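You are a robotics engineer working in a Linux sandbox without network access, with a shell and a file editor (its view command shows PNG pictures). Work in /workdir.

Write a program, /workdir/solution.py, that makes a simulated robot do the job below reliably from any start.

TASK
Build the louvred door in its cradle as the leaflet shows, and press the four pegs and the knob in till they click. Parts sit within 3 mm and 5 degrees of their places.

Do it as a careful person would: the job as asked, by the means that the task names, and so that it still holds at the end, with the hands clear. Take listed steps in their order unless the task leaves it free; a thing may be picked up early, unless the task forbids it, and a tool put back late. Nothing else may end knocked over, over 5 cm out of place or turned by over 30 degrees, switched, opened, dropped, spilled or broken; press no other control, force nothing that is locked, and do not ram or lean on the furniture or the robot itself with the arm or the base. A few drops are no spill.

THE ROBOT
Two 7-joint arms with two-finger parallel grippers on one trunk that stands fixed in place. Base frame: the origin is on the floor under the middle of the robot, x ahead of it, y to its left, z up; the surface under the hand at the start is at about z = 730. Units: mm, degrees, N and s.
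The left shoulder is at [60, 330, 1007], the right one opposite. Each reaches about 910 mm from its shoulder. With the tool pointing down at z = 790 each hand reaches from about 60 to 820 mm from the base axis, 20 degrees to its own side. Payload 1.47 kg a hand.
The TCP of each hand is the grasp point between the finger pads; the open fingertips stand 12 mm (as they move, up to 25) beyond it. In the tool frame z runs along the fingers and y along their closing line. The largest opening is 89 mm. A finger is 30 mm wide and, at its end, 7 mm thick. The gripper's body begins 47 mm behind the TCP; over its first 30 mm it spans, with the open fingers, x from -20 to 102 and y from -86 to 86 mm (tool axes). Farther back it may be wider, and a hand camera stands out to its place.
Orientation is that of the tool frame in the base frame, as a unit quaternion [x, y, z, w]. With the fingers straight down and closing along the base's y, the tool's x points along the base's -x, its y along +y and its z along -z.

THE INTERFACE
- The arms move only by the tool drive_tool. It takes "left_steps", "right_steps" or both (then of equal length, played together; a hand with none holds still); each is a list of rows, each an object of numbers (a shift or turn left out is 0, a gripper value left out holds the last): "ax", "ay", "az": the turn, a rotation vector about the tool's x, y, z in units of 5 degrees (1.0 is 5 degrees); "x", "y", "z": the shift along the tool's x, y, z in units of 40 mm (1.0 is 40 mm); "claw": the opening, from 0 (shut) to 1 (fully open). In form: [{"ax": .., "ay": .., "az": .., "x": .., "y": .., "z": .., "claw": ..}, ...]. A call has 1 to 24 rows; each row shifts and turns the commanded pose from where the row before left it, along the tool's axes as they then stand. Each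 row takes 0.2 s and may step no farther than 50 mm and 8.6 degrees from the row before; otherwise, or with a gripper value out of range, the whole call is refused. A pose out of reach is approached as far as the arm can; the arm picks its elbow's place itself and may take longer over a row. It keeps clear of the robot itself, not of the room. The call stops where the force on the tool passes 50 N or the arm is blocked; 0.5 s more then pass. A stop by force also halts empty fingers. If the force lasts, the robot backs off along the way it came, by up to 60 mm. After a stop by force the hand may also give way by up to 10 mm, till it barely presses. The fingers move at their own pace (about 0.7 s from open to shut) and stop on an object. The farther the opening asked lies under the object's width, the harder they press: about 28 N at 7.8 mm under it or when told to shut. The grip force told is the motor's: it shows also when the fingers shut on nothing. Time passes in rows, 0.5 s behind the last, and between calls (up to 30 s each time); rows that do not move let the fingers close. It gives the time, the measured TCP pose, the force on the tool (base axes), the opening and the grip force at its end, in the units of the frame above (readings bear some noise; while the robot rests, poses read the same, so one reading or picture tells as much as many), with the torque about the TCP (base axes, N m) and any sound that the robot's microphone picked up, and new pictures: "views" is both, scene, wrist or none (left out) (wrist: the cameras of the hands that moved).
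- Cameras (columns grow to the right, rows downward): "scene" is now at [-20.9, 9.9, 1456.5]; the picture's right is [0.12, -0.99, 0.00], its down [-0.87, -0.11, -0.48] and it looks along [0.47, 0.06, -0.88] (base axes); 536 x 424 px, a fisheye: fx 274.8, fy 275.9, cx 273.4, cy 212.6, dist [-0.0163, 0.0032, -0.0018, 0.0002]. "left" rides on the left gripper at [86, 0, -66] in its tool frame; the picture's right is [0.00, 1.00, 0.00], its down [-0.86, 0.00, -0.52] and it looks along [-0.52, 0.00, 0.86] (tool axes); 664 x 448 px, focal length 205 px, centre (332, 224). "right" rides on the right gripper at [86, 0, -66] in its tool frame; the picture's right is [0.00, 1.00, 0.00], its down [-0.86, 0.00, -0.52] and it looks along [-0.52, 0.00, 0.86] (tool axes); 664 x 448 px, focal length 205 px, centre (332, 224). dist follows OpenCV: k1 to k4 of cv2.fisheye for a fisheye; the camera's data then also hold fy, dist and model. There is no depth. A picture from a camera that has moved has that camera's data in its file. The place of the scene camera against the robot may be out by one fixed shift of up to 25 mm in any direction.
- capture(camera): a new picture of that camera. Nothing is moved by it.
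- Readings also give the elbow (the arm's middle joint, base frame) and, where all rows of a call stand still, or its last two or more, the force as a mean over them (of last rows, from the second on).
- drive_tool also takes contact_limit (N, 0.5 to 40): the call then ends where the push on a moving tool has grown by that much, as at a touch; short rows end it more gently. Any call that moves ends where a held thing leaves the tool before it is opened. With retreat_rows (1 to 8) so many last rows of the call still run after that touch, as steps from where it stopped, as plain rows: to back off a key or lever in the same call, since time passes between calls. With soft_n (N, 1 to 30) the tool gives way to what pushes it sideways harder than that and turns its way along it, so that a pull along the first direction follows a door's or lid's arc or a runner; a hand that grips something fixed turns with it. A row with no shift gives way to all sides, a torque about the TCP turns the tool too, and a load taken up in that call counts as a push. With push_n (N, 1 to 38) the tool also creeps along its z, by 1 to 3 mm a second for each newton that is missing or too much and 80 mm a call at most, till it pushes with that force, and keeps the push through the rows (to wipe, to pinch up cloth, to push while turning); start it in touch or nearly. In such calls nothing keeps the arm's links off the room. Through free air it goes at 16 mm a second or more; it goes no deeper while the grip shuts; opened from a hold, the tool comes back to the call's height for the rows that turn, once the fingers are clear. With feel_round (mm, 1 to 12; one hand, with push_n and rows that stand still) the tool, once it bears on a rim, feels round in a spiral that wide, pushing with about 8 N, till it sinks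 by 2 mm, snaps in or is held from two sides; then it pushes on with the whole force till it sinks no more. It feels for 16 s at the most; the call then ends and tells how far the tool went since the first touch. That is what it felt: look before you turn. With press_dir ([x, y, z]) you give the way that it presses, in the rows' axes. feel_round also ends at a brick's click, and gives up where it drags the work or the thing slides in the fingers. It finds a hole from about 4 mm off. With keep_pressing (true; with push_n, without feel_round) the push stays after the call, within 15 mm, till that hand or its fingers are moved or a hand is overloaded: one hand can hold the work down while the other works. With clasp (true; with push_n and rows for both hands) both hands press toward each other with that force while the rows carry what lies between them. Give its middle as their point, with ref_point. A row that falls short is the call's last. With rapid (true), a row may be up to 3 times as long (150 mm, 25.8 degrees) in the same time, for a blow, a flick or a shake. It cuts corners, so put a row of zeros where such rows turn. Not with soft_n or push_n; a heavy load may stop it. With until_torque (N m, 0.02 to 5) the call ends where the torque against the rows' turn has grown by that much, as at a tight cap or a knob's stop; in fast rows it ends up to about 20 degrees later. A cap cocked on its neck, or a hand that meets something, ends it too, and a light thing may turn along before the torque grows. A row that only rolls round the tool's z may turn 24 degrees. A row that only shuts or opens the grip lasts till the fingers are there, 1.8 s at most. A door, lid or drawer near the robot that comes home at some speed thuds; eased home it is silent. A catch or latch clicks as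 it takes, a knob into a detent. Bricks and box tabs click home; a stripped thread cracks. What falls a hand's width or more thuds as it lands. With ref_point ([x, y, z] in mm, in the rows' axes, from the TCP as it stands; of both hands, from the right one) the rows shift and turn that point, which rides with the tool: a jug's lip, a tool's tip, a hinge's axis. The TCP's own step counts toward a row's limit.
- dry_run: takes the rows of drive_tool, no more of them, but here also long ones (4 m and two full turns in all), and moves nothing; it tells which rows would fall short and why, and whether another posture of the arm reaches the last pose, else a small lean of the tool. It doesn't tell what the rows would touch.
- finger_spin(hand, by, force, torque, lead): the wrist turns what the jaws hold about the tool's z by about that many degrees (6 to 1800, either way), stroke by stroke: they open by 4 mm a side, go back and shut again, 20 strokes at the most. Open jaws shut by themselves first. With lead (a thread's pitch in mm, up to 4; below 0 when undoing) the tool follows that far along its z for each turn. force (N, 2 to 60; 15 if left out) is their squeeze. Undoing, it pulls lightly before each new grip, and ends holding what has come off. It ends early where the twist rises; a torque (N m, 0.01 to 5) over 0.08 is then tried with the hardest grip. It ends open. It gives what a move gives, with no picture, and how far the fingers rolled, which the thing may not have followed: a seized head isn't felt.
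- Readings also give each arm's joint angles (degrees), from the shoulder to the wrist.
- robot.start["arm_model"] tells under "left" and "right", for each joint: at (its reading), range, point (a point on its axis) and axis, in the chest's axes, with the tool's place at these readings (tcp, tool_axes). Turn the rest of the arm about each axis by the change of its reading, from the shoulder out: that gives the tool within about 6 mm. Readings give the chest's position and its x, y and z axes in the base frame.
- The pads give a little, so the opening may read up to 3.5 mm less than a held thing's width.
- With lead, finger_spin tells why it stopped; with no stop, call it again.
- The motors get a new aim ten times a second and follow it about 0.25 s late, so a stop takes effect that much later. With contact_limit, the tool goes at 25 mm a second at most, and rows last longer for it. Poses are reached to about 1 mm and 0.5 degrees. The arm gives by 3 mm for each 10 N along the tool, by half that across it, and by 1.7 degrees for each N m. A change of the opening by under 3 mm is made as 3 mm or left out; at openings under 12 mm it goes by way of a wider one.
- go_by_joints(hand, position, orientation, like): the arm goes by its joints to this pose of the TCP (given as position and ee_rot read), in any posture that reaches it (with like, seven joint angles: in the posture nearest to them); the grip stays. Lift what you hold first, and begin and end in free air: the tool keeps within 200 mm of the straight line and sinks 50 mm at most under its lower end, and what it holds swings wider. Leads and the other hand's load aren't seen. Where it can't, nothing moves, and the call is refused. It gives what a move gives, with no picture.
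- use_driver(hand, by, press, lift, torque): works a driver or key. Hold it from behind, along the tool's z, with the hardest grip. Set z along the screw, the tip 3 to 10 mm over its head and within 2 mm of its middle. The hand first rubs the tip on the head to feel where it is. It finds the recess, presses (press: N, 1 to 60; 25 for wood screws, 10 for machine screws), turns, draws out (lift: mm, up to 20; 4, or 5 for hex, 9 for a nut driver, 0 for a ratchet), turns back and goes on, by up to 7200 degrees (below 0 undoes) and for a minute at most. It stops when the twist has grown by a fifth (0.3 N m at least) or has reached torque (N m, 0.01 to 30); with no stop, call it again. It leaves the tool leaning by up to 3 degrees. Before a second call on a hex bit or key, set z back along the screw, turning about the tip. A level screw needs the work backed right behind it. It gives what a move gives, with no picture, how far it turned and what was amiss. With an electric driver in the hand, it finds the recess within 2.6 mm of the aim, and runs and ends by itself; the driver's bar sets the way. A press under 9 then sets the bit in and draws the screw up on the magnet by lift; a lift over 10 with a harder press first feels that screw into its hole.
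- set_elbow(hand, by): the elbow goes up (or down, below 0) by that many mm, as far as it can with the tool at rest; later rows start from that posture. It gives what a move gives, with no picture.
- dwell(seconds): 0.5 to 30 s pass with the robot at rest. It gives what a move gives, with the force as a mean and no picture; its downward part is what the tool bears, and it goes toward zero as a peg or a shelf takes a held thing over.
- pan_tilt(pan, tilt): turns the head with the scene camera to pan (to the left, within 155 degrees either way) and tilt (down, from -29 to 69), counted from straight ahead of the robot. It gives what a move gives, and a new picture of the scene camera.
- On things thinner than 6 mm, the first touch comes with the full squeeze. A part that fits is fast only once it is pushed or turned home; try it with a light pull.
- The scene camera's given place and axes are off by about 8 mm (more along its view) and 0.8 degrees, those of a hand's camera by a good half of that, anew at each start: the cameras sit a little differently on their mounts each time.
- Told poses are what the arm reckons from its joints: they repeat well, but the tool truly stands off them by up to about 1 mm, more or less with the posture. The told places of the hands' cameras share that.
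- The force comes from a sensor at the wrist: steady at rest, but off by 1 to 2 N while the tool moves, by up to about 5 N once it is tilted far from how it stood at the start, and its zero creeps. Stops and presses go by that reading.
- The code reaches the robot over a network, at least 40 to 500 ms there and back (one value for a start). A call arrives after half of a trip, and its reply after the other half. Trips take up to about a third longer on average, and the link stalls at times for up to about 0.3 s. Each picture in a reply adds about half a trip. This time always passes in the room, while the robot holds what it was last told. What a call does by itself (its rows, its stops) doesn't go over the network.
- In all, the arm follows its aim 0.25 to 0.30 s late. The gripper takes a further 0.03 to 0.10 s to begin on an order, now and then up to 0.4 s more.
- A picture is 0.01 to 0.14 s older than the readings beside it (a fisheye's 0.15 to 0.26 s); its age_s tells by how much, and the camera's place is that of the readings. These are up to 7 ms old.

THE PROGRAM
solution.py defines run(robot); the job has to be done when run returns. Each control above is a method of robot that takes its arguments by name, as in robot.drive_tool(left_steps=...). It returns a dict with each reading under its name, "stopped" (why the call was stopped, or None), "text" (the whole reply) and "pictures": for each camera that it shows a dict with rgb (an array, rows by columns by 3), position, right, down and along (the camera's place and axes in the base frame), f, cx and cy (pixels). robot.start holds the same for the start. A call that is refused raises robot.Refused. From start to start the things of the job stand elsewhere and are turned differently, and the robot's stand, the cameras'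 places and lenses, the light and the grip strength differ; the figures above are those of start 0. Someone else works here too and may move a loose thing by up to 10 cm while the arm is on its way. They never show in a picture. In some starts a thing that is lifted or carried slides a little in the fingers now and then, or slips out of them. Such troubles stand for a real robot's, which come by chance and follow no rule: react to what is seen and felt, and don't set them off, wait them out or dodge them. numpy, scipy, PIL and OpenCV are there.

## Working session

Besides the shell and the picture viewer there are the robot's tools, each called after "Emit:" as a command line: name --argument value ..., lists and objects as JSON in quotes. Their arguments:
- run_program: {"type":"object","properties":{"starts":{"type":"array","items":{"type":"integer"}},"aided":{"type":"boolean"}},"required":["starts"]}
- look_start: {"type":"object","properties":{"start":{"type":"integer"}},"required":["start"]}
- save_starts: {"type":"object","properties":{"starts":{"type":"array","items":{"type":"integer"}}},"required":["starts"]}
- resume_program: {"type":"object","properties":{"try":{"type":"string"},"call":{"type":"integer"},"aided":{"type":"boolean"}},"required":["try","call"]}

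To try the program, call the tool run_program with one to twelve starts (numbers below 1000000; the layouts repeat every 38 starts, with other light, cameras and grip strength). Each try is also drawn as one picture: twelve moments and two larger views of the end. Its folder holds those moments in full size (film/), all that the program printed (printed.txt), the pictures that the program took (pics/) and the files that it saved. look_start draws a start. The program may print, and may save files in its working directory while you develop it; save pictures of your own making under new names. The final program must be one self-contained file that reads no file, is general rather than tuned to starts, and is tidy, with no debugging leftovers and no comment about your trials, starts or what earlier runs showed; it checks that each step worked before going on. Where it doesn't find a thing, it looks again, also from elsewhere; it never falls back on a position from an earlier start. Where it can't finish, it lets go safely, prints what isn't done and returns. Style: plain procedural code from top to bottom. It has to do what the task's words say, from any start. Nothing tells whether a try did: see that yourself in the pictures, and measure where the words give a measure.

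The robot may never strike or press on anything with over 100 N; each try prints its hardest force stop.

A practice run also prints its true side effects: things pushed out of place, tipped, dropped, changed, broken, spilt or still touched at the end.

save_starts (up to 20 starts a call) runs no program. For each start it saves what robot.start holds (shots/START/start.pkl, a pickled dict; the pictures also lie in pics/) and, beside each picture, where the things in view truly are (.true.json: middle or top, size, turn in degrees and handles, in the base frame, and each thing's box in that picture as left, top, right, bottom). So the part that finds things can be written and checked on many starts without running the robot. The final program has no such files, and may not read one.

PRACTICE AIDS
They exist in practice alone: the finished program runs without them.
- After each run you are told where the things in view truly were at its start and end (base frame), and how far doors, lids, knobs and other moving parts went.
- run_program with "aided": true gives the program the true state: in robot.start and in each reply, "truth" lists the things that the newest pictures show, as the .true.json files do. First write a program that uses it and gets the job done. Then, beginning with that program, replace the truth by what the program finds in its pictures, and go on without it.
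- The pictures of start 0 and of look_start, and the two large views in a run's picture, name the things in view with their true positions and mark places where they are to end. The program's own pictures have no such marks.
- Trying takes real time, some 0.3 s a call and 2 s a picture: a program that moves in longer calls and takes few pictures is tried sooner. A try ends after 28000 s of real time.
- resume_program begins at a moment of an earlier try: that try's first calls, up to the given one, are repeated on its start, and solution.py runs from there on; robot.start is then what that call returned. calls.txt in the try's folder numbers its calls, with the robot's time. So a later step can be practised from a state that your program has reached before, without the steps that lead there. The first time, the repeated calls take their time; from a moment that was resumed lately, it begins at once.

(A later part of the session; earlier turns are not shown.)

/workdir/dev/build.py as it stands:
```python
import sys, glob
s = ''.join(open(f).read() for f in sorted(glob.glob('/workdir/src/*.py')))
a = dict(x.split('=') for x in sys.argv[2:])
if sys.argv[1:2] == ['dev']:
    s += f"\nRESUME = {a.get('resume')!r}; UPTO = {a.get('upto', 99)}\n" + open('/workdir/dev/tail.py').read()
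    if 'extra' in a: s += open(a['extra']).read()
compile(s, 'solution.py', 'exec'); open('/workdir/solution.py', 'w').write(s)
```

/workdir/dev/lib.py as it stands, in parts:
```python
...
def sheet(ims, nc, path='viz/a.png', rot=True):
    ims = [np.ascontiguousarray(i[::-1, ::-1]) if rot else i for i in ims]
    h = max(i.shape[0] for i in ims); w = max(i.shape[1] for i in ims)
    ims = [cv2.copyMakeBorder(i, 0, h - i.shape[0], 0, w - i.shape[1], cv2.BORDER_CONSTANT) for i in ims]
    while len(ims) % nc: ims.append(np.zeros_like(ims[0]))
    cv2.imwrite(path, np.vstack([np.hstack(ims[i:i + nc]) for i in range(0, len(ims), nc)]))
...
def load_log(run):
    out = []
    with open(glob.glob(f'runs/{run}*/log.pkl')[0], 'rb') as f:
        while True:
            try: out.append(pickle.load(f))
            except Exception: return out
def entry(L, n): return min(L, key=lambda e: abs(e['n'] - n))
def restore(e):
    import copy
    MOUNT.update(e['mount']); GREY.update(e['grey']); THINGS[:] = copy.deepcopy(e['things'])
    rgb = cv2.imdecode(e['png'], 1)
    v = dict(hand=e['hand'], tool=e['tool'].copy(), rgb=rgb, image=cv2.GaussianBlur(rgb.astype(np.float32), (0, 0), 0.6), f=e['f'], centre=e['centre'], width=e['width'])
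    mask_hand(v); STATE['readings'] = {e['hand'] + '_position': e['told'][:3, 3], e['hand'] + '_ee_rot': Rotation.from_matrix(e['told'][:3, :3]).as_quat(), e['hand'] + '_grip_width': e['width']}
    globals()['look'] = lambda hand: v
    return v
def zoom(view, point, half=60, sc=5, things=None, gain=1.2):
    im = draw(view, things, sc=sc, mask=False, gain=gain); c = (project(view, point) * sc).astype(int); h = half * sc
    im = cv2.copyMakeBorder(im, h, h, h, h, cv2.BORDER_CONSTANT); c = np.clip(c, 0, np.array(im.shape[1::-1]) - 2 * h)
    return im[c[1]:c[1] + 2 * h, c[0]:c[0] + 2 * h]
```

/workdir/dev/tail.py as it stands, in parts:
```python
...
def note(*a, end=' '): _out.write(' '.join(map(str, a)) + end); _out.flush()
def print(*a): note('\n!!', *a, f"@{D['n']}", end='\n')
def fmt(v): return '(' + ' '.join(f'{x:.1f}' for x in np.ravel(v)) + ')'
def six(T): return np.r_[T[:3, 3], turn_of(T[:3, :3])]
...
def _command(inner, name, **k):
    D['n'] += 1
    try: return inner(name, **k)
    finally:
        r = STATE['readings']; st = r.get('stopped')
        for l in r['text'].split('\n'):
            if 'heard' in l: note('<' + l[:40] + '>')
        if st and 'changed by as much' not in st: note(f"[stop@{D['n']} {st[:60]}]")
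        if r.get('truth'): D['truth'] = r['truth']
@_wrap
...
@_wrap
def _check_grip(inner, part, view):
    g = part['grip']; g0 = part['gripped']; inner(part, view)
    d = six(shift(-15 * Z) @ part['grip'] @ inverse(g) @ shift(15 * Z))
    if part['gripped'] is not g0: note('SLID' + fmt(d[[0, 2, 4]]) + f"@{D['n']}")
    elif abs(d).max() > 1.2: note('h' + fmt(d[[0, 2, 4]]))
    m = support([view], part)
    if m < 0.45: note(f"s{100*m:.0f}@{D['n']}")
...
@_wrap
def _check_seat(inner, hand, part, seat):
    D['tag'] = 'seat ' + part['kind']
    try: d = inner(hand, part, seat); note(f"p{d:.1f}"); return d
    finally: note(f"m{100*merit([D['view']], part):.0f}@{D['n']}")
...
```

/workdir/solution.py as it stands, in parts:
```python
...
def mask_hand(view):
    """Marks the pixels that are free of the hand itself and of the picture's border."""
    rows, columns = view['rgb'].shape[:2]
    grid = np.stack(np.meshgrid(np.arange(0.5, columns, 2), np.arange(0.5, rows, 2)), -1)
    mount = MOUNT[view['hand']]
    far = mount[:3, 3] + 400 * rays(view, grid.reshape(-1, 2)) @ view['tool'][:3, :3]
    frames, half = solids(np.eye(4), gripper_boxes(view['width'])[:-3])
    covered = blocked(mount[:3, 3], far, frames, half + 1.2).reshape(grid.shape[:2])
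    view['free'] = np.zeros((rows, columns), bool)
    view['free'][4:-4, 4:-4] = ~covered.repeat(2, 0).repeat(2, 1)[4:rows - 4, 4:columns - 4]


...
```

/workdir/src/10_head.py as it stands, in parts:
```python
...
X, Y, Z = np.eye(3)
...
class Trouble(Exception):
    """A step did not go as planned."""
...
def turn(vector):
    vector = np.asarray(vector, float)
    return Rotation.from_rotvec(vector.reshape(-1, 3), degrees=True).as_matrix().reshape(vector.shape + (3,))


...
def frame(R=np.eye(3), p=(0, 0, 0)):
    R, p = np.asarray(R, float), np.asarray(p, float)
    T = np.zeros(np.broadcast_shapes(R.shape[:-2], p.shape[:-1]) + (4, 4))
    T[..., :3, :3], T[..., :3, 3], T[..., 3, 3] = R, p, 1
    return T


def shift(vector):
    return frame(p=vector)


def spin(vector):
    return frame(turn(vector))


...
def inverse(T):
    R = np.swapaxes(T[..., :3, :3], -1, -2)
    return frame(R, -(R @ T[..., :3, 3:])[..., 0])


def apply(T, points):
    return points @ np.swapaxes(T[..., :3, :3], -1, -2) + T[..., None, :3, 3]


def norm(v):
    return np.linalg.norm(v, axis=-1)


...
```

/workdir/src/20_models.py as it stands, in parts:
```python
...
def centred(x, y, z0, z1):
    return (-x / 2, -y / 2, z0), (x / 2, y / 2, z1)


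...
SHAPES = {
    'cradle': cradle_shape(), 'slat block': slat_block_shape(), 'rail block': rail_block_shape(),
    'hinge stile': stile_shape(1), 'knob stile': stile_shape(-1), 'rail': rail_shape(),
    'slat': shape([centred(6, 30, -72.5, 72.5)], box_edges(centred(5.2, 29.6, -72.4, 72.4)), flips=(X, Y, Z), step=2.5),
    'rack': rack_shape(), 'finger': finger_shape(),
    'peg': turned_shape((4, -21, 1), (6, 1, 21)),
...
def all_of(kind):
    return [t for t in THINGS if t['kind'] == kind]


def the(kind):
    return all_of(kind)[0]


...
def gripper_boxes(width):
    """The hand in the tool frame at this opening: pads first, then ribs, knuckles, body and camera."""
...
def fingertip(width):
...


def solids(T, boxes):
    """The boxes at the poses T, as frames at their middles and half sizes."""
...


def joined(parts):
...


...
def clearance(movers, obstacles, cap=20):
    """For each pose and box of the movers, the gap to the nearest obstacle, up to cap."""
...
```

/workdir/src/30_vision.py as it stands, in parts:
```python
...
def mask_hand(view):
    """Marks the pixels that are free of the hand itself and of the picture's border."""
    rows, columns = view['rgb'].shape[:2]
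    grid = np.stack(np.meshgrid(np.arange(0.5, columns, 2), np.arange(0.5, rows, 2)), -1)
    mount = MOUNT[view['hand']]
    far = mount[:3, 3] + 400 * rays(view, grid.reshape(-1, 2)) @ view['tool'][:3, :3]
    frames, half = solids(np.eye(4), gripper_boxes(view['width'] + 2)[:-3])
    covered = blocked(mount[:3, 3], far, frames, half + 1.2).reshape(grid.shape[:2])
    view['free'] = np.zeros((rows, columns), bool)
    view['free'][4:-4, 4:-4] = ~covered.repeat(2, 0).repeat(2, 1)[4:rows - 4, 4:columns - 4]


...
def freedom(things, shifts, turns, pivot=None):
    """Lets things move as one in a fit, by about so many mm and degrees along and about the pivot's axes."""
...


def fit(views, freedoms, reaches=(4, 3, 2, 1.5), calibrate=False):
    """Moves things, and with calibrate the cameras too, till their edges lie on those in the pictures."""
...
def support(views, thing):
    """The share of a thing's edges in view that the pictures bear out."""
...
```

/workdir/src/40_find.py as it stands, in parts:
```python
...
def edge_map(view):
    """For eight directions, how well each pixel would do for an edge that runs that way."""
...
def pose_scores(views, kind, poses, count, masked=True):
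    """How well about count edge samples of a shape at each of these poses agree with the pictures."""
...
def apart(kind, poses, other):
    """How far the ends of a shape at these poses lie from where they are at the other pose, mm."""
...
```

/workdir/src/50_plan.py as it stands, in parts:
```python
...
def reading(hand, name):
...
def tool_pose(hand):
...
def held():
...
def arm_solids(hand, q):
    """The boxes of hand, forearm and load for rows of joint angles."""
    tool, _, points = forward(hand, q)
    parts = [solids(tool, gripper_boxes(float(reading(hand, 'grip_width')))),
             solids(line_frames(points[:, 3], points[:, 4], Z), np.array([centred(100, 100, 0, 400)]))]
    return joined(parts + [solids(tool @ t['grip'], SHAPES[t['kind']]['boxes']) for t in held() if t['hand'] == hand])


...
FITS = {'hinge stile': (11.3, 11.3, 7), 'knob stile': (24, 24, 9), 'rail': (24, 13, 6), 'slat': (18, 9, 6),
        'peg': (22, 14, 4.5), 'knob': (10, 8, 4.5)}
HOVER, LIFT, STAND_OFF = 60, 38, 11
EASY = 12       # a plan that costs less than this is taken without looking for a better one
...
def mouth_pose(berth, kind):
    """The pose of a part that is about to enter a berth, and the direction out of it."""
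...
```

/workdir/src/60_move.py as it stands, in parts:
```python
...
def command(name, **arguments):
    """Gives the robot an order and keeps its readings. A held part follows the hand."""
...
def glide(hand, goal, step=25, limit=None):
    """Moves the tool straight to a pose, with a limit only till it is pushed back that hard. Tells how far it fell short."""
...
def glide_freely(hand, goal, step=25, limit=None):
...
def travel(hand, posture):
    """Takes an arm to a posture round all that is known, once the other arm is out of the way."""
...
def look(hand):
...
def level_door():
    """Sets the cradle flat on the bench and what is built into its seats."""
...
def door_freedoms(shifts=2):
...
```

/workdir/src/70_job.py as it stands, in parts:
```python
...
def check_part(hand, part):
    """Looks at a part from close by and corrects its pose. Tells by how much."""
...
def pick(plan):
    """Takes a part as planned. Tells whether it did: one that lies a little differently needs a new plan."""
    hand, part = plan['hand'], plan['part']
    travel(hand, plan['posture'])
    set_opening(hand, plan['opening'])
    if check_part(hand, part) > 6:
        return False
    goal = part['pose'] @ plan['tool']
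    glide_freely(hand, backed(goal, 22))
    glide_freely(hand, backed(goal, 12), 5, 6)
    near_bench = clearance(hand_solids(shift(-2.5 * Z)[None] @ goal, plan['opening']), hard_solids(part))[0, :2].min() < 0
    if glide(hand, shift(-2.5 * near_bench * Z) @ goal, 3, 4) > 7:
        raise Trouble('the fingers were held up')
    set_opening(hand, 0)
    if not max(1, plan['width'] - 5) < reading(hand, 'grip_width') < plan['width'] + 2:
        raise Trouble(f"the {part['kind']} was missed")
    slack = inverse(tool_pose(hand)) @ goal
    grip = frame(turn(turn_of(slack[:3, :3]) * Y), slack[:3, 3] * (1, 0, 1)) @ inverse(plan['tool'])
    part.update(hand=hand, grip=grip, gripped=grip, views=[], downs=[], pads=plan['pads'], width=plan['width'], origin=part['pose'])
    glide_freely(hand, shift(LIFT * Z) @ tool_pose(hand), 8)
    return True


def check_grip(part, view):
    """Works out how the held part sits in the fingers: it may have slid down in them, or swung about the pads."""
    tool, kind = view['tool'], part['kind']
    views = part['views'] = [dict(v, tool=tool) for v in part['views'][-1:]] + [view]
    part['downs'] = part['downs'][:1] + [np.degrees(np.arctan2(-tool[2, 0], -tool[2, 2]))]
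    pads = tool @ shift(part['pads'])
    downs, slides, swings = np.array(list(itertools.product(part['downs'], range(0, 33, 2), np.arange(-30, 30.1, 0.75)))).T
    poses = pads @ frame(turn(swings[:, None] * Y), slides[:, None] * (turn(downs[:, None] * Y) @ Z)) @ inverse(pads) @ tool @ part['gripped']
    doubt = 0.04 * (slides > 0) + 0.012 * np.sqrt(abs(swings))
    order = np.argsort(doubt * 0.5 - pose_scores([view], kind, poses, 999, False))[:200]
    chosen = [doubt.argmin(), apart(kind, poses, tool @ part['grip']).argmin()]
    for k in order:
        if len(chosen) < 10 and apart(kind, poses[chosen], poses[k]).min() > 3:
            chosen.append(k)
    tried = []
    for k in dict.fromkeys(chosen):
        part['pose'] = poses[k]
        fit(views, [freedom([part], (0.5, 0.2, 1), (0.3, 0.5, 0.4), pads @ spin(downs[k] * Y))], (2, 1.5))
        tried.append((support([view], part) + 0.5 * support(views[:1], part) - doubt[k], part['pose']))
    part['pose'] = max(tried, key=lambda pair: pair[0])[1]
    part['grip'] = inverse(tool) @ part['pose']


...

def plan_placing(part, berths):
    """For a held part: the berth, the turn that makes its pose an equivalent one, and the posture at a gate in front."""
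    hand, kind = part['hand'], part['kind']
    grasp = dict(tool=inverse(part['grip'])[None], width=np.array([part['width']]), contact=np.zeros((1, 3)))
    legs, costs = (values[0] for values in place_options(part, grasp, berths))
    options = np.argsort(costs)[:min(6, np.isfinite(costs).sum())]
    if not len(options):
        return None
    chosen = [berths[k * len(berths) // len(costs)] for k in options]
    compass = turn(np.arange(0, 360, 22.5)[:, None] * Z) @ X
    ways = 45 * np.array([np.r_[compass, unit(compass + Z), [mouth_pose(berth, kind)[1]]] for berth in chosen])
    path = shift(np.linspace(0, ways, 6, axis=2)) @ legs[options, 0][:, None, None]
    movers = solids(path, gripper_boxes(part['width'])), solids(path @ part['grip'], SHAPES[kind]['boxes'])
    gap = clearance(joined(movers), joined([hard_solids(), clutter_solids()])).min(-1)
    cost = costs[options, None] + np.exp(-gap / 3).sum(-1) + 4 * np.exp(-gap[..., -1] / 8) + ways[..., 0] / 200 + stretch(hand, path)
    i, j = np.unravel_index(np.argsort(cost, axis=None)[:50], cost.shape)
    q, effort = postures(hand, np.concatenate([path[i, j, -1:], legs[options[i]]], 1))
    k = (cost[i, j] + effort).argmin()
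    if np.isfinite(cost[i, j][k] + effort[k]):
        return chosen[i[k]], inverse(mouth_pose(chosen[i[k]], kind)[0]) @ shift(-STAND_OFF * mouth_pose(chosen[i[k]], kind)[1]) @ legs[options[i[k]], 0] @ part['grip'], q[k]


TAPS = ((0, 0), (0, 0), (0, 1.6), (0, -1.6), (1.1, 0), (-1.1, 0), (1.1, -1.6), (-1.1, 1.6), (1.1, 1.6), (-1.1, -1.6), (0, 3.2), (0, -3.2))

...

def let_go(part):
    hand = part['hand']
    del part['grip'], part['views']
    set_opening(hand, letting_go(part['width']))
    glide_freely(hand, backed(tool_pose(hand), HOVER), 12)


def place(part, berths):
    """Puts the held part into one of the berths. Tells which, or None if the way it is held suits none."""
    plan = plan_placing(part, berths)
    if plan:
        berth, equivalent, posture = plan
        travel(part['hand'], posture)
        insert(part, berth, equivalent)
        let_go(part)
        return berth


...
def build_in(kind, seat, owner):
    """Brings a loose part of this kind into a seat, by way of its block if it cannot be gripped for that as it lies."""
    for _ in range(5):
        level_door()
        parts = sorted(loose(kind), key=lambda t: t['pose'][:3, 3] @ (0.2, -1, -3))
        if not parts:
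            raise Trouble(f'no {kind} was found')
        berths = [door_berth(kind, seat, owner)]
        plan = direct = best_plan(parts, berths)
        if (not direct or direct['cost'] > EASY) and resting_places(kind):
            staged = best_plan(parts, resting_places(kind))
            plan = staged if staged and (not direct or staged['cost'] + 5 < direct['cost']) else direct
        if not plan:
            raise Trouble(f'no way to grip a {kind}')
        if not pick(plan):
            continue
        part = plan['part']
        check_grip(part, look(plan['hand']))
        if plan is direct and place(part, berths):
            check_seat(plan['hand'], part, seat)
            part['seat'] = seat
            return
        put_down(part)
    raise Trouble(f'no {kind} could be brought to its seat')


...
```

```bash
cd /workdir; python - <<'EOF'
s=open('src/70_job.py').read()
a=s.index('def check_grip'); b=s.index('def plan_placing')
s=s[:a]+'''def check_grip(part, views):
    """Works out how the held part sits in the fingers: it may have slid down in them, or swung about the pads."""
    kind, tool, pads = part['kind'], views[-1]['tool'], shift(part['pads'])
    views = [dict(view, tool=np.eye(4), edges=edge_map(view)) for view in views]
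    downs = [np.degrees(np.arctan2(-T[2, 0], -T[2, 2])) for T in (part['taken'], tool)]
    slides = [0] if kind == 'slat' else range(0, 33, 2)     # a slat's slide hardly shows from the hand; it is felt
    down, slide, swing = np.array(list(itertools.product(downs, slides, np.arange(-30, 30.1, 0.75)))).T
    moves = frame(turn(swing[:, None] * Y), slide[:, None] * (turn(down[:, None] * Y) @ Z))
    grips = pads @ moves @ inverse(pads) @ part['gripped']
    doubt = 0.15 * (slide + abs(swing) > 0) + 0.02 * np.sqrt(abs(swing))
    chosen = [doubt.argmin(), apart(kind, grips, part['grip']).argmin()]
    for k in np.argsort(doubt / 2 - pose_scores(views, kind, grips, 999, False))[:200]:
        if len(chosen) < 8 and apart(kind, grips[chosen], grips[k]).min() > 3:
            chosen.append(k)
    tried = []
    for k in set(chosen):
        guess = dict(kind=kind, pose=grips[k])
        fit(views, [freedom([guess], (0.5, 0.2, 0.7), (0.3, 0.5, 0.4), pads @ spin(down[k] * Y))], (2, 1.5))
        tried.append((len(views) * support(views, guess) - doubt[k], guess['pose']))
    part['grip'] = max(tried, key=lambda pair: pair[0])[1]
    part['pose'] = tool @ part['grip']


def check_owner(view, owner):
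    """Looks where the block or the door stands that a part is to go into."""
    level_door()
    things = [owner] if 'block' in owner['kind'] else [owner, the('cradle')]
    fit([view], [freedom([owner], 2, 0.3)] if 'block' in owner['kind'] else door_freedoms())
    if max(support([view], thing) for thing in things) < 0.25:
        raise Trouble(f"the {things[-1]['kind']} is not where it was")


'''+s[b:]
a=s.index('TAPS = ('); b=s.index('def let_go')
s=s[:a]+'''def aim(part, berth, aside=(0, 0)):
    """The tool pose that puts the held part at a berth's mouth, and the direction out of the berth."""
    mouth, way = mouth_pose(berth, part['kind'])
    return mouth @ shift((*aside, 0)) @ berth['turned'] @ inverse(part['grip']), way


def misses(part, berth, aside=(0, 0)):
    """For two corners of the held part's leading end, the way from there to their places at the berth's mouth."""
    low, high = min(SHAPES[part['kind']]['boxes'], key=lambda box: box[0, 2])
    corners = apply(part['grip'] @ inverse(berth['turned']), np.array([low, [*high[:2], low[2]]]))
    return apply(aim(part, berth, aside)[0], corners) - apply(tool_pose(part['hand']), corners)


def depth_in(part, berth):
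    return misses(part, berth).mean(0) @ aim(part, berth)[1]


def advance(part, berth, depth, step, limit):
    """Moves the held part along a berth's axis to this depth, or till it is pushed back."""
    way = (depth_in(part, berth) - depth) * aim(part, berth)[1]
    glide(part['hand'], shift(way) @ tool_pose(part['hand']), step, limit)


def come_in(part, berth):
    """Brings the held part from its gate to the berth, and looks at both on the way."""
    hand, views = part['hand'], []
    for share in (0.5, 1, 1):
        views.append(look(hand))
        check_grip(part, views)
        check_owner(views[-1], berth['owner'])
        goal, way = aim(part, berth)
        goal = shift(STAND_OFF * way) @ goal
        if len(views) < 3:
            glide_freely(hand, shift((1 - share) * np.cross(np.cross(way, reading(hand, 'position') - goal[:3, 3]), way)) @ goal, 5, 6)


def line_up(part, berth, aside):
    """Brings the held part in line just short of the berth. The arm does not heed very small steps, so it nods."""
    hand, (goal, way) = part['hand'], aim(part, berth, aside)
    for count, height in enumerate((7, 4, 7, 4, 7, 4)):
        error = np.cross(np.cross(way, misses(part, berth, aside)), way)
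        if count and norm(error).max() < 0.45 + 0.04 * count:
            break
        lag = (0.35 * bool(count)) * -error.mean(0)
        askew = not count or norm(error - error.mean(0)).max() > 0.3
        level = shift(misses(part, berth, aside).mean(0)) @ tool_pose(hand)
        if glide(hand, shift(height * way + lag) @ (goal if askew else level), 5, 5) > 3:
            break


def feel_slide(part, berth):
    """Sets the held part down beside its berth, to feel how far it has slid in the fingers."""
    goal, way = aim(part, berth, (-4.5, 3))
    glide(part['hand'], shift(STAND_OFF * way) @ goal)
    advance(part, berth, 30, 3, 4)
    slid = shift(depth_in(part, berth) * way @ tool_pose(part['hand'])[:3, :3])
    part.update(grip=slid @ part['grip'], gripped=slid @ part['gripped'])
    advance(part, berth, -STAND_OFF, 10, None)


def tap(part, berth, aside):
    """Tries to push the held part into its berth, this far aside of where it is seen. Tells whether it went in."""
    hand, force, push = part['hand'], FITS[part['kind']][2], berth['push']
    line_up(part, berth, aside)
    advance(part, berth, push + 2, 2, force)
    if 'stile' in part['kind'] and depth_in(part, berth) < push - 1.5:
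        inward = -aim(part, berth)[1] @ tool_pose(hand)[:3, :3]
        command('drive_tool', **{hand + '_steps': [{}] * 3}, push_n=10, feel_round=3, press_dir=inward.tolist())
    elif 4.5 < depth_in(part, berth) < push - 1 and not SHAPES[part['kind']]['round']:
        advance(part, berth, push + 2, 2, 1.7 * force)
    return depth_in(part, berth) > push - (2.5 if 'stile' in part['kind'] else 1.5)


# Where to try in each round, aside of where the berth is seen: across it and along it.
TAPS = (((0, 0), (0, 0), (0, 1.7), (0, -1.7)), ((0, 0), (1.1, 0), (-1.1, 0), (0, 3.2), (0, -3.2)),
        ((0, 0), (1.1, -1.7), (-1.1, 1.7), (1.1, 1.7), (-1.1, -1.7)), ((0, 0), (0, 4.8), (0, -4.8), (2, 0), (-2, 0)))


def insert(part, berth):
    """Lines the held part up by eye and feels it into its berth. After some misses it starts again from the gate."""
    hand, kind = part['hand'], part['kind']
    gate = tool_pose(hand)
    for taps in TAPS:
        come_in(part, berth)
        if kind == 'slat' and taps is not TAPS[0]:
            feel_slide(part, berth)
        for aside in taps[:1] if 'stile' in kind else taps:
            if tap(part, berth, aside):
                return
            if depth_in(part, berth) < -3:
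                break
            advance(part, berth, -7, 10, None)
        advance(part, berth, -STAND_OFF, 10, None)
        glide_freely(hand, gate, 5, 6)
    raise Trouble(f'the {kind} would not go in')


'''+s[b:]
s=s.replace("del part['grip'], part['views']","del part['grip']")
s=s.replace("views=[], downs=[], pads","taken=goal, pads")
s=s.replace("""        berth, equivalent, posture = plan
        travel(part['hand'], posture)
        insert(part, berth, equivalent)""","""        berth, posture = plan
        travel(part['hand'], posture)
        insert(part, berth)""")
a=s.index("        return chosen[i[k]], inverse("); b=s.index("\n",a)
s=s[:a]+"""        mouth, way = mouth_pose(chosen[i[k]], kind)
        return dict(chosen[i[k]], turned=inverse(shift(STAND_OFF * way) @ mouth) @ legs[options[i[k]], 0] @ part['grip']), q[k]"""+s[b:]
s=s.replace("""For a held part: the berth, the turn that makes its pose an equivalent one, and the posture at a gate in front.""","""For a held part: a berth, with the way round that the part goes in, and the posture at a gate in front of it.""")
s=s.replace("check_grip(part, look(plan['hand']))","if kind != 'slat':\n            check_grip(part, [look(plan['hand'])])")
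open('src/70_job.py','w').write(s)
s=open('src/50_plan.py').read()
s=s.replace("HOVER, LIFT, STAND_OFF = 60, 38, 11","HOVER, LIFT, STAND_OFF = 60, 48, 28")
s=s.replace("""    return joined(parts + [solids(tool @ t['grip'], SHAPES[t['kind']]['boxes']) for t in held() if t['hand'] == hand])""",
"""    return joined(parts + [solids(shift(-slide * Z) @ tool @ t['grip'], SHAPES[t['kind']]['boxes'])
                           for t in held() if t['hand'] == hand for slide in (0, 18)])""")
s=s.replace("The boxes of hand, forearm and load for rows of joint angles.","The boxes of hand, forearm and load for rows of joint angles. The load may have slid down.")
open('src/50_plan.py','w').write(s)

s=open('dev/tail.py').read()
a=s.index('@_wrap\ndef _check_grip'); b=s.index('@_wrap\ndef _check_seat')
s=s[:a]+'''@_wrap
def _check_grip(inner, part, views):
    g = part['grip']; inner(part, views); P = shift(part['pads'])
    d = six(inverse(P) @ part['grip'] @ inverse(g) @ P)
    if abs(d).max() > 1.5: note('h' + fmt(d[[0, 2, 4]]) + f"@{D['n']}")
    m = support(views[-1:], part)
    if m < 0.4: note(f"s{100*m:.0f}@{D['n']}")
_ctl = open('ctl.txt', 'w')
def _where(part, berth):
    mouth, way = mouth_pose(berth, part['kind']); tip = SHAPES[part['kind']]['boxes'][..., 2].min() * Z
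    rel = inverse(mouth) @ part['pose'] @ inverse(berth['turned']); e = apply(rel, tip[None])[0] - tip
    return fmt(e * (1, 1, -1)) + (fmt(six(rel)[3:]) if 'stile' in part['kind'] else '')
@_wrap
def _line_up(inner, part, berth, aside):
    n = D['n']; inner(part, berth, aside); _ctl.write(f"{part['kind'][:4]} {part['hand']} {D['n']-n} {aside} {_where(part, berth)}\\n"); _ctl.flush()
@_wrap
def _tap(inner, part, berth, aside):
    D['tap'] = 1; r = inner(part, berth, aside); D['tap'] = 0
    note(('T' if r else 't') + _where(part, berth)); return r
@_wrap
def _advance(inner, part, berth, depth, step, limit):
    if D.get('tap') == 2: note('~' + _where(part, berth))
    inner(part, berth, depth, step, limit)
    if D.get('tap'):
        D['tap'] = 2
        if 'stile' in part['kind'] and depth_in(part, berth) < berth['push'] - 1.5: note('~' + _where(part, berth))
@_wrap
def _feel_slide(inner, part, berth):
    g = part['grip']; inner(part, berth); note('felt' + fmt((part['grip'] - g)[[0, 2], 3]))
@_wrap
def _glide(inner, hand, goal, step=25, limit=None):
    r = inner(hand, goal, step, limit)
    if r > 3 and step != 2 and limit != 4: note(f"short{r:.0f}@{D['n']}")
    return r
'''+s[b:]
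s=s.replace("        if r.get('truth')","        if k.get('feel_round'): note('<' + ' '.join(l for l in r['text'].split('\\n') if not l.startswith(('left', 'right', 'clock', 'chest', 'head')))[:230] + '>')\n        if r.get('truth')")
open('dev/tail.py','w').write(s)
EOF
cat dev/fake.py; grep -n "" runs/022_start1/calls.txt | sed -n '346,350p'; python dev/build.py dev resume=/workdir/runs/022_start1/state348.pkl
```

```text
# kinematic stand-in: no pictures, everything goes as planned
exec(open('dev/lib.py').read())
class Fake:
    class Refused(Exception): pass
    def __init__(s, start):
        s.start = start; s.q = {h: np.array(start[h + '_joint angles'], float) for h in HANDS}; s.w = {h: 89. for h in HANDS}; s.clock = 0; s.n = 0
    def reply(s):
        r = dict(stopped=None, text='heard', clock=s.clock)
        for h in HANDS:
            T = forward(h, s.q[h][None])[0][0]
            r.update({h + '_position': T[:3, 3], h + '_ee_rot': Rotation.from_matrix(T[:3, :3]).as_quat(), h + '_joint angles': s.q[h].copy(), h + '_grip_width': s.w[h]})
        return r
    def go_by_joints(s, hand, like, **k):
        s.clock += 1.3 + abs(s.q[hand] - like).max() / 55; s.q[hand] = np.array(like); s.n += 1; return s.reply()
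    def drive_tool(s, **k):
        for h in HANDS:
            for row in k.get(h + '_steps', []):
                T = forward(h, s.q[h][None])[0] @ twist(np.array([row.get(c, 0) * f for c, f in zip(('x', 'y', 'z', 'ax', 'ay', 'az'), (40, 40, 40, 5, 5, 5))]))
                s.q[h] = solve(h, T, s.q[h][None], 6)[0][0]; s.clock += 0.2
                if 'claw' in row: s.w[h] = row['claw'] * 89 or STATE.get('pw', 1) - 1
        s.clock += 0.7; return s.reply()
def check_part(hand, part): return 0
def check_grip(part, owner=None): pass
def check_seat(hand, part, seat): return 0
def survey_closely(kind): pass
_pick = pick
def desc(T): return f"{np.degrees(np.arccos(-T[2,2])):.0f}"
def pick(plan):
    STATE['pw'] = plan['width']; p = plan['part']
    print(f"{p['kind'][:7]}{plan['hand'][0].upper()} c{plan['cost']:.1f} w{plan['width']:.0f}+{plan['opening']-plan['width']:.0f} t{desc(p['pose']@plan['tool'])}>{desc(plan['place'])}", end='')
    return _pick(plan)
def fake_run(s, upto=99):
    m, g, T = pickle.load(open(f'dev/w{s}.pkl', 'rb')); THINGS[:] = [t for t in T if t['merit'] > 0.44 or t['kind'] in FIXTURES]
    if not os.path.exists(f'dev/c{s}.pkl'):
        views, L = world(s); THINGS[:] = [t for t in THINGS if t['merit'] > 0.44 or t['kind'] in FIXTURES]
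    for stile in loose('hinge stile') + loose('knob stile'):
        if stile['pose'][0, 0] < 0: stile['pose'] = stile['pose'] @ spin(180 * Z)
    THINGS.append(dict(kind='rack', pose=upright((the('hinge stile')['pose'] + the('knob stile')['pose']) / 2, TABLE)))
    if not os.path.exists(f'dev/c{s}.pkl'): map_clutter(views); pickle.dump(CLUTTER, open(f'dev/c{s}.pkl', 'wb'))
    CLUTTER[:] = pickle.load(open(f'dev/c{s}.pkl', 'rb'))
    R = Fake(pickle.load(open(f'shots/{s}/start.pkl', 'rb'))); STATE.clear(); STATE.update(robot=R, working='right'); load_arms(R.start); STATE['readings'] = R.reply()
    park(); STATE['working'] = 'left'; park()
    print('start', s, the('cradle')['pose'][:2, 3])
    for step in STEPS[:upto]:
        t0 = time.time(); n = R.n
        try: do_step(*step)
        except Trouble as e:
            print(' TROUBLE', e, end='')
            for p in held(): del p['grip']
            if step[0] not in ('peg', 'knob') and not any(t['seat'] is step[1] for t in built()):
                p = (loose(step[0]) or [dict(kind=step[0])])[0]; p['seat'] = step[1]; THINGS[:] = without(p) + [p]; level_door()
            for p in built(): p['home'] = 1
        print(f" j{R.n-n} {time.time()-t0:.0f}s |", end=' ', flush=True)
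    print('clock', round(R.clock))
if __name__ == '__main__':
    for s in map(int, sys.argv[1:]): fake_run(s)
346:346 577.7 s drive_tool
347:347 579.8 s drive_tool
348:348 580.8 s drive_tool
349:349 584.6 s go_by_joints
350:350 587.1 s go_by_joints
```

Emit:
resume_program --try "022_start1" --call 348 --aided true

```text
start 1: the program ran to its end; ended at 782 s after 104 calls; force stops 0; side effects: none; picture: runs/025_start1/film.png
truly, at the start (base frame, mm): hinge stile middle [482.0, 220.0, 763.0], turned -82.0 degrees; knob stile middle [415.0, 211.0, 763.0], turned -82.0 degrees; tenoned rail middle [490.0, -120.0, 820.0], turned -90.0 degrees; tenoned rail middle [490.0, -200.0, 820.0], turned -90.0 degrees; louvre slat middle [580.0, -105.0, 808.0], turned -90.0 degrees; louvre slat middle [580.0, -165.0, 808.0], turned -90.0 degrees; louvre slat middle [580.0, -225.0, 808.0], turned -90.0 degrees; louvre slat middle [650.0, -105.0, 808.0], turned -90.0 degrees; louvre slat middle [650.0, -165.0, 808.0], turned -90.0 degrees; louvre slat middle [650.0, -225.0, 808.0], turned -90.0 degrees; louvre slat middle [720.0, -105.0, 808.0], turned -90.0 degrees; louvre slat middle [720.0, -165.0, 808.0], turned -90.0 degrees; louvre slat middle [720.0, -225.0, 808.0], turned -90.0 degrees; walnut peg middle [420.0, -84.0, 759.0], turned 90.0 degrees; walnut peg middle [513.0, -49.0, 736.0], turned -42.0 degrees; walnut peg middle [476.0, -281.0, 736.0], turned 137.0 degrees
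truly, at the end (base frame, mm): hinge stile middle [595.0, 161.0, 797.0], turned -90.0 degrees; knob stile middle [594.0, 161.0, 951.0], turned -90.0 degrees; tenoned rail middle [594.0, 311.0, 874.0], turned -90.0 degrees; tenoned rail middle [595.0, 11.0, 874.0], turned -90.0 degrees; louvre slat middle [595.0, 273.0, 868.0], turned 125.0 degrees; louvre slat middle [595.0, 189.0, 868.0], turned 125.0 degrees; louvre slat middle [594.0, 105.0, 868.0], turned -55.0 degrees; louvre slat middle [594.0, 245.0, 868.0], turned -55.0 degrees; louvre slat middle [594.0, 161.0, 868.0], turned -55.0 degrees; louvre slat middle [595.0, 77.0, 868.0], turned -55.0 degrees; louvre slat middle [595.0, 217.0, 868.0], turned -55.0 degrees; louvre slat middle [595.0, 133.0, 868.0], turned -55.0 degrees; louvre slat middle [595.0, 49.0, 868.0], turned -55.0 degrees; walnut peg middle [467.0, -26.0, 736.0], turned -114.0 degrees; walnut peg middle [513.0, -49.0, 736.0], turned -42.0 degrees; walnut peg middle [476.0, -281.0, 736.0], turned 137.0 degrees
```

```bash
cd /workdir; cat $(ls -d runs/* | tail -1)/out.txt
```

```text
12 knob st@348 | L c5 w28 t0>0 d0.6 m87@352 g28.1 T(0.7 0.2 23.2)(-0.0 -0.0 -0.0) p-1.3 m80@370 t=623
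13 peg@370 close  [58, 66, 63, 56] | R c9 w12 t29>60 d0.8 m78@389 g12.2 h(-6.9 12.2 -3.9)@395 h(1.5 0.7 -7.5)@399 T(0.2 0.2 15.8) m1@406 
!! peg: the peg is not in its seat @406
survey t=758 cpu=8 cradle(594.8 160.9) peg:2
13 peg@444 | R c7 w12 t0>0 d0.8 m70@447 
!! peg: the peg was missed @451

!! Not done: peg, peg, peg, peg, knob @451
end t=782 real=315 cpu=23 looks=31
```

```bash
cd /workdir; cat > dev/v5.py <<'EOF'
# python dev/v5.py RUN half n1 n2 ... : crops round the part being worked on, plain and with the model
exec(open('dev/lib.py').read())
L=load_log(sys.argv[1]); half=int(sys.argv[2]); top=[]; bottom=[]; ns=sys.argv[3:]
sc=max(1,min(5,1700//(2*half*len(ns))))
for n in ns:
    e=entry(L,int(n)); v=restore(e); nxt=L[min(L.index(e)+1,len(L)-1)] if False else None
    kind=e['tag'].split(' ',1)[-1]
    p=(held() or sorted(all_of(kind),key=lambda t:norm(t['pose'][:3,3]-apply(v['tool'],60*Z[None])[0])) or [None])[0]
    c=p['pose'][:3,3] if p else apply(v['tool'],60*Z[None])[0]
    print(e['n'],e['tag'],e['hand'],c.round())
    top.append(zoom(v,c,half,sc,[])); bottom.append(zoom(v,c,half,sc,None))
sheet(top+bottom,len(ns))
EOF
python dev/v5.py 025 55 389 395 397 399 406
```

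```text
389 pick peg right [419. -83. 759.]
395 grip peg right [420. -83. 807.]
397 grip peg right [486.  10. 946.]
399 grip peg right [529.  11. 946.]
406 seat peg right [573.  12. 946.]
```

View /workdir/viz/a.png

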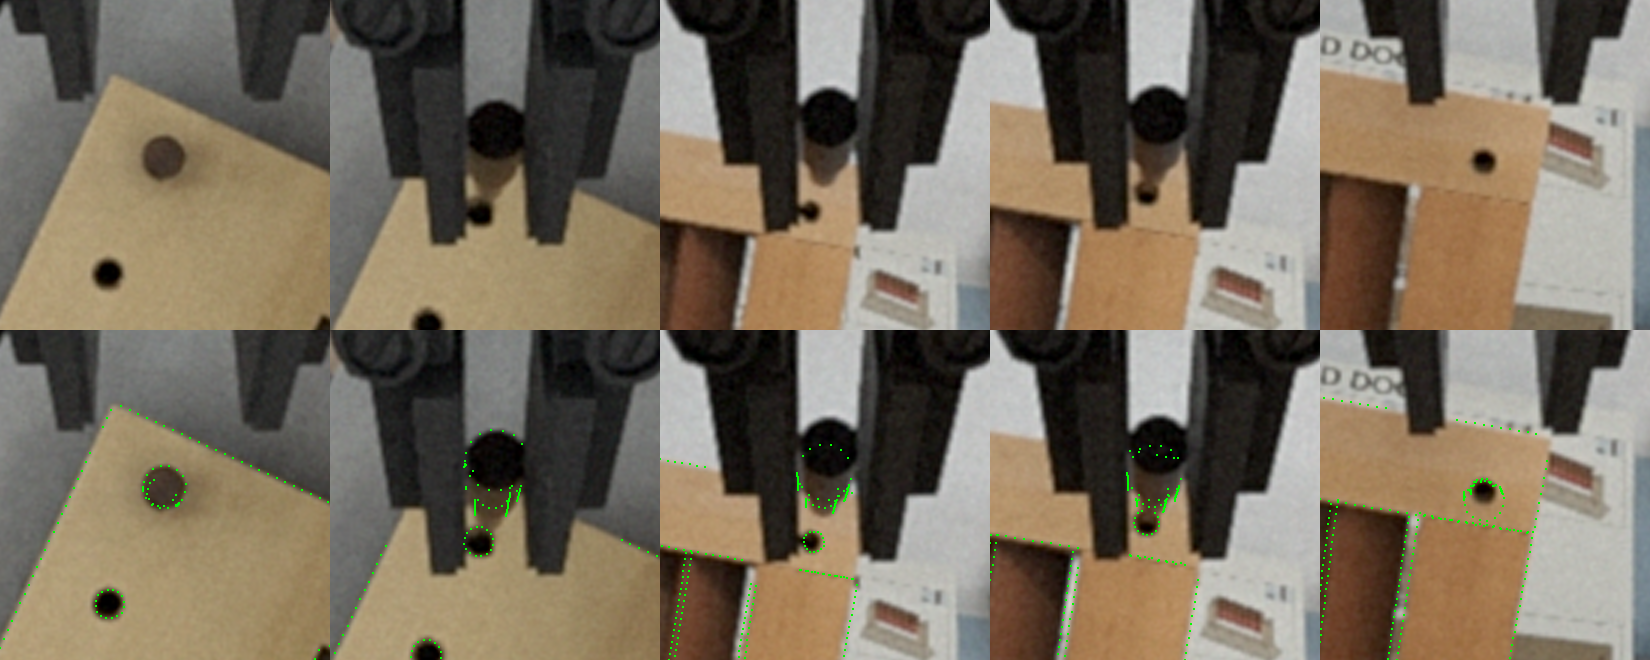

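```bash
cd /workdir; python - <<'EOF'
s=open('src/30_vision.py').read()
s=s.replace("gripper_boxes(view['width'] + 2)[:-3]","gripper_boxes(view['width'])[:-3]")
open('src/30_vision.py','w').write(s)
s=open('src/70_job.py').read()
s=s.replace("""    doubt = 0.15 * (slide + abs(swing) > 0) + 0.02 * np.sqrt(abs(swing))
""","""    between = solids(shift(fingertip(part['width']) * Z), np.array([centred(24, 1, -34, -4)]))
    out = clearance(solids(grips, SHAPES[kind]['boxes']), between).min(1) > 0
    doubt = (0.15 + out) * (slide + abs(swing) > 0) + 0.02 * np.sqrt(abs(swing))
""")
open('src/70_job.py','w').write(s)
EOF
cat > dev/g3.py <<'EOF'
exec(open('dev/lib.py').read())
L=load_log(sys.argv[1]); views=[]; part=None
for n in sys.argv[2:]:
    e=entry(L,int(n)); v=restore(e); p=held()[0]
    if part is None: part=dict(p,grip=p['gripped'])
    views.append(v); check_grip(part,views); P=shift(part['pads'])
    vv=dict(v,tool=np.eye(4))
    print(n,six(inverse(P)@part['grip']@inverse(part['gripped'])@P),[round(support([vv],dict(kind=p['kind'],pose=g)),2) for g in (part['gripped'],part['grip'],p['grip'])])
EOF
python dev/g3.py 025 395;python dev/g3.py 025 397 399 401; python dev/v5.py 025 55 447; sed -n '447,452p' runs/025*/calls.txt
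```

```text
395 [-0.08  0.06  0.07 -0.12  0.   -0.07] [np.float64(0.37), np.float64(0.38), np.float64(0.37)]
397 [ -3.73   0.47   7.12  -0.33 -16.13  -0.21] [np.float64(0.31), np.float64(0.69), np.float64(0.5)]
399 [ -4.56   0.02   9.24   0.01 -12.65   0.02] [np.float64(0.33), np.float64(0.58), np.float64(0.57)]
401 [ -4.57  -0.     9.17   0.04 -12.57   0.04] [np.float64(0.25), np.float64(0.51), np.float64(0.51)]
447 pick peg right [465. -27. 737.]
447 773.2 s drive_tool
448 774.7 s drive_tool
449 776.1 s drive_tool
450 777.8 s drive_tool
451 779.0 s drive_tool
452 782.0 s go_by_joints
```

View /workdir/viz/a.png

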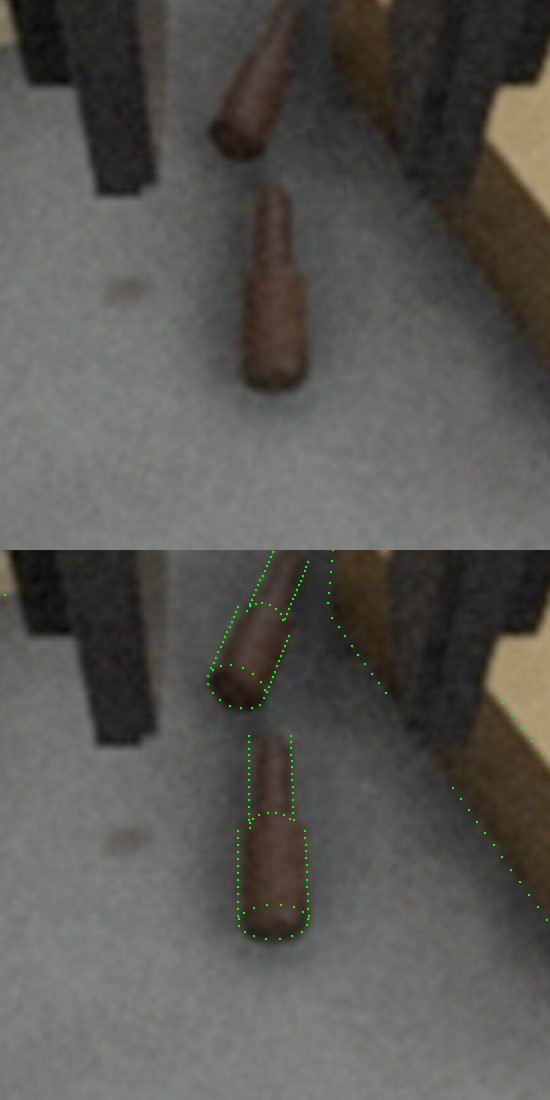

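```bash
cd /workdir; cat > dev/v4.py <<'EOF'
exec(open('dev/lib.py').read())
L=load_log('025'); ims=[]; ims2=[]
for n in (395,397,401):
    e=entry(L,n); v=restore(e); p=held()[0]; p['pose']=v['tool']@p['gripped']; print(six(p['gripped']), v['width'])
    ims.append(zoom(v,p['pose'][:3,3],22,9,[],gain=1.8)); ims2.append(zoom(v,p['pose'][:3,3],22,9,[p],gain=1.8))
e=entry(L,447); v=restore(e); check_part('right',[t for t in all_of('peg') if abs(t['pose'][0,3]-465)<5][0]); p=[t for t in all_of('peg') if abs(t['pose'][0,3]-465)<5][0]; print(six(p['pose']), [t['centre'] for t in e['truth'] if 'peg' in t['name']], six(v['tool']))
ims.append(zoom(v,p['pose'][:3,3],22,9,[],gain=1.3)); ims2.append(zoom(v,p['pose'][:3,3],22,9,[p],gain=1.3))
sheet(ims+ims2,4)
EOF
python dev/v4.py
```

```text
[ -16.43   -0.     31.54 -134.67   86.26  -36.08] 12.2
[ -16.43   -0.     31.54 -134.67   86.26  -36.08] 12.2
[ -16.43   -0.     31.54 -134.67   86.26  -36.08] 12.2
[ 464.64  -27.    736.98   76.06  -80.01 -102.39] [[465.0, -27.0, 736.0], [513.0, -49.0, 736.0], [476.0, -281.0, 736.0]] [ 449.7   -19.    820.1   -38.66 -175.78    0.1 ]
```

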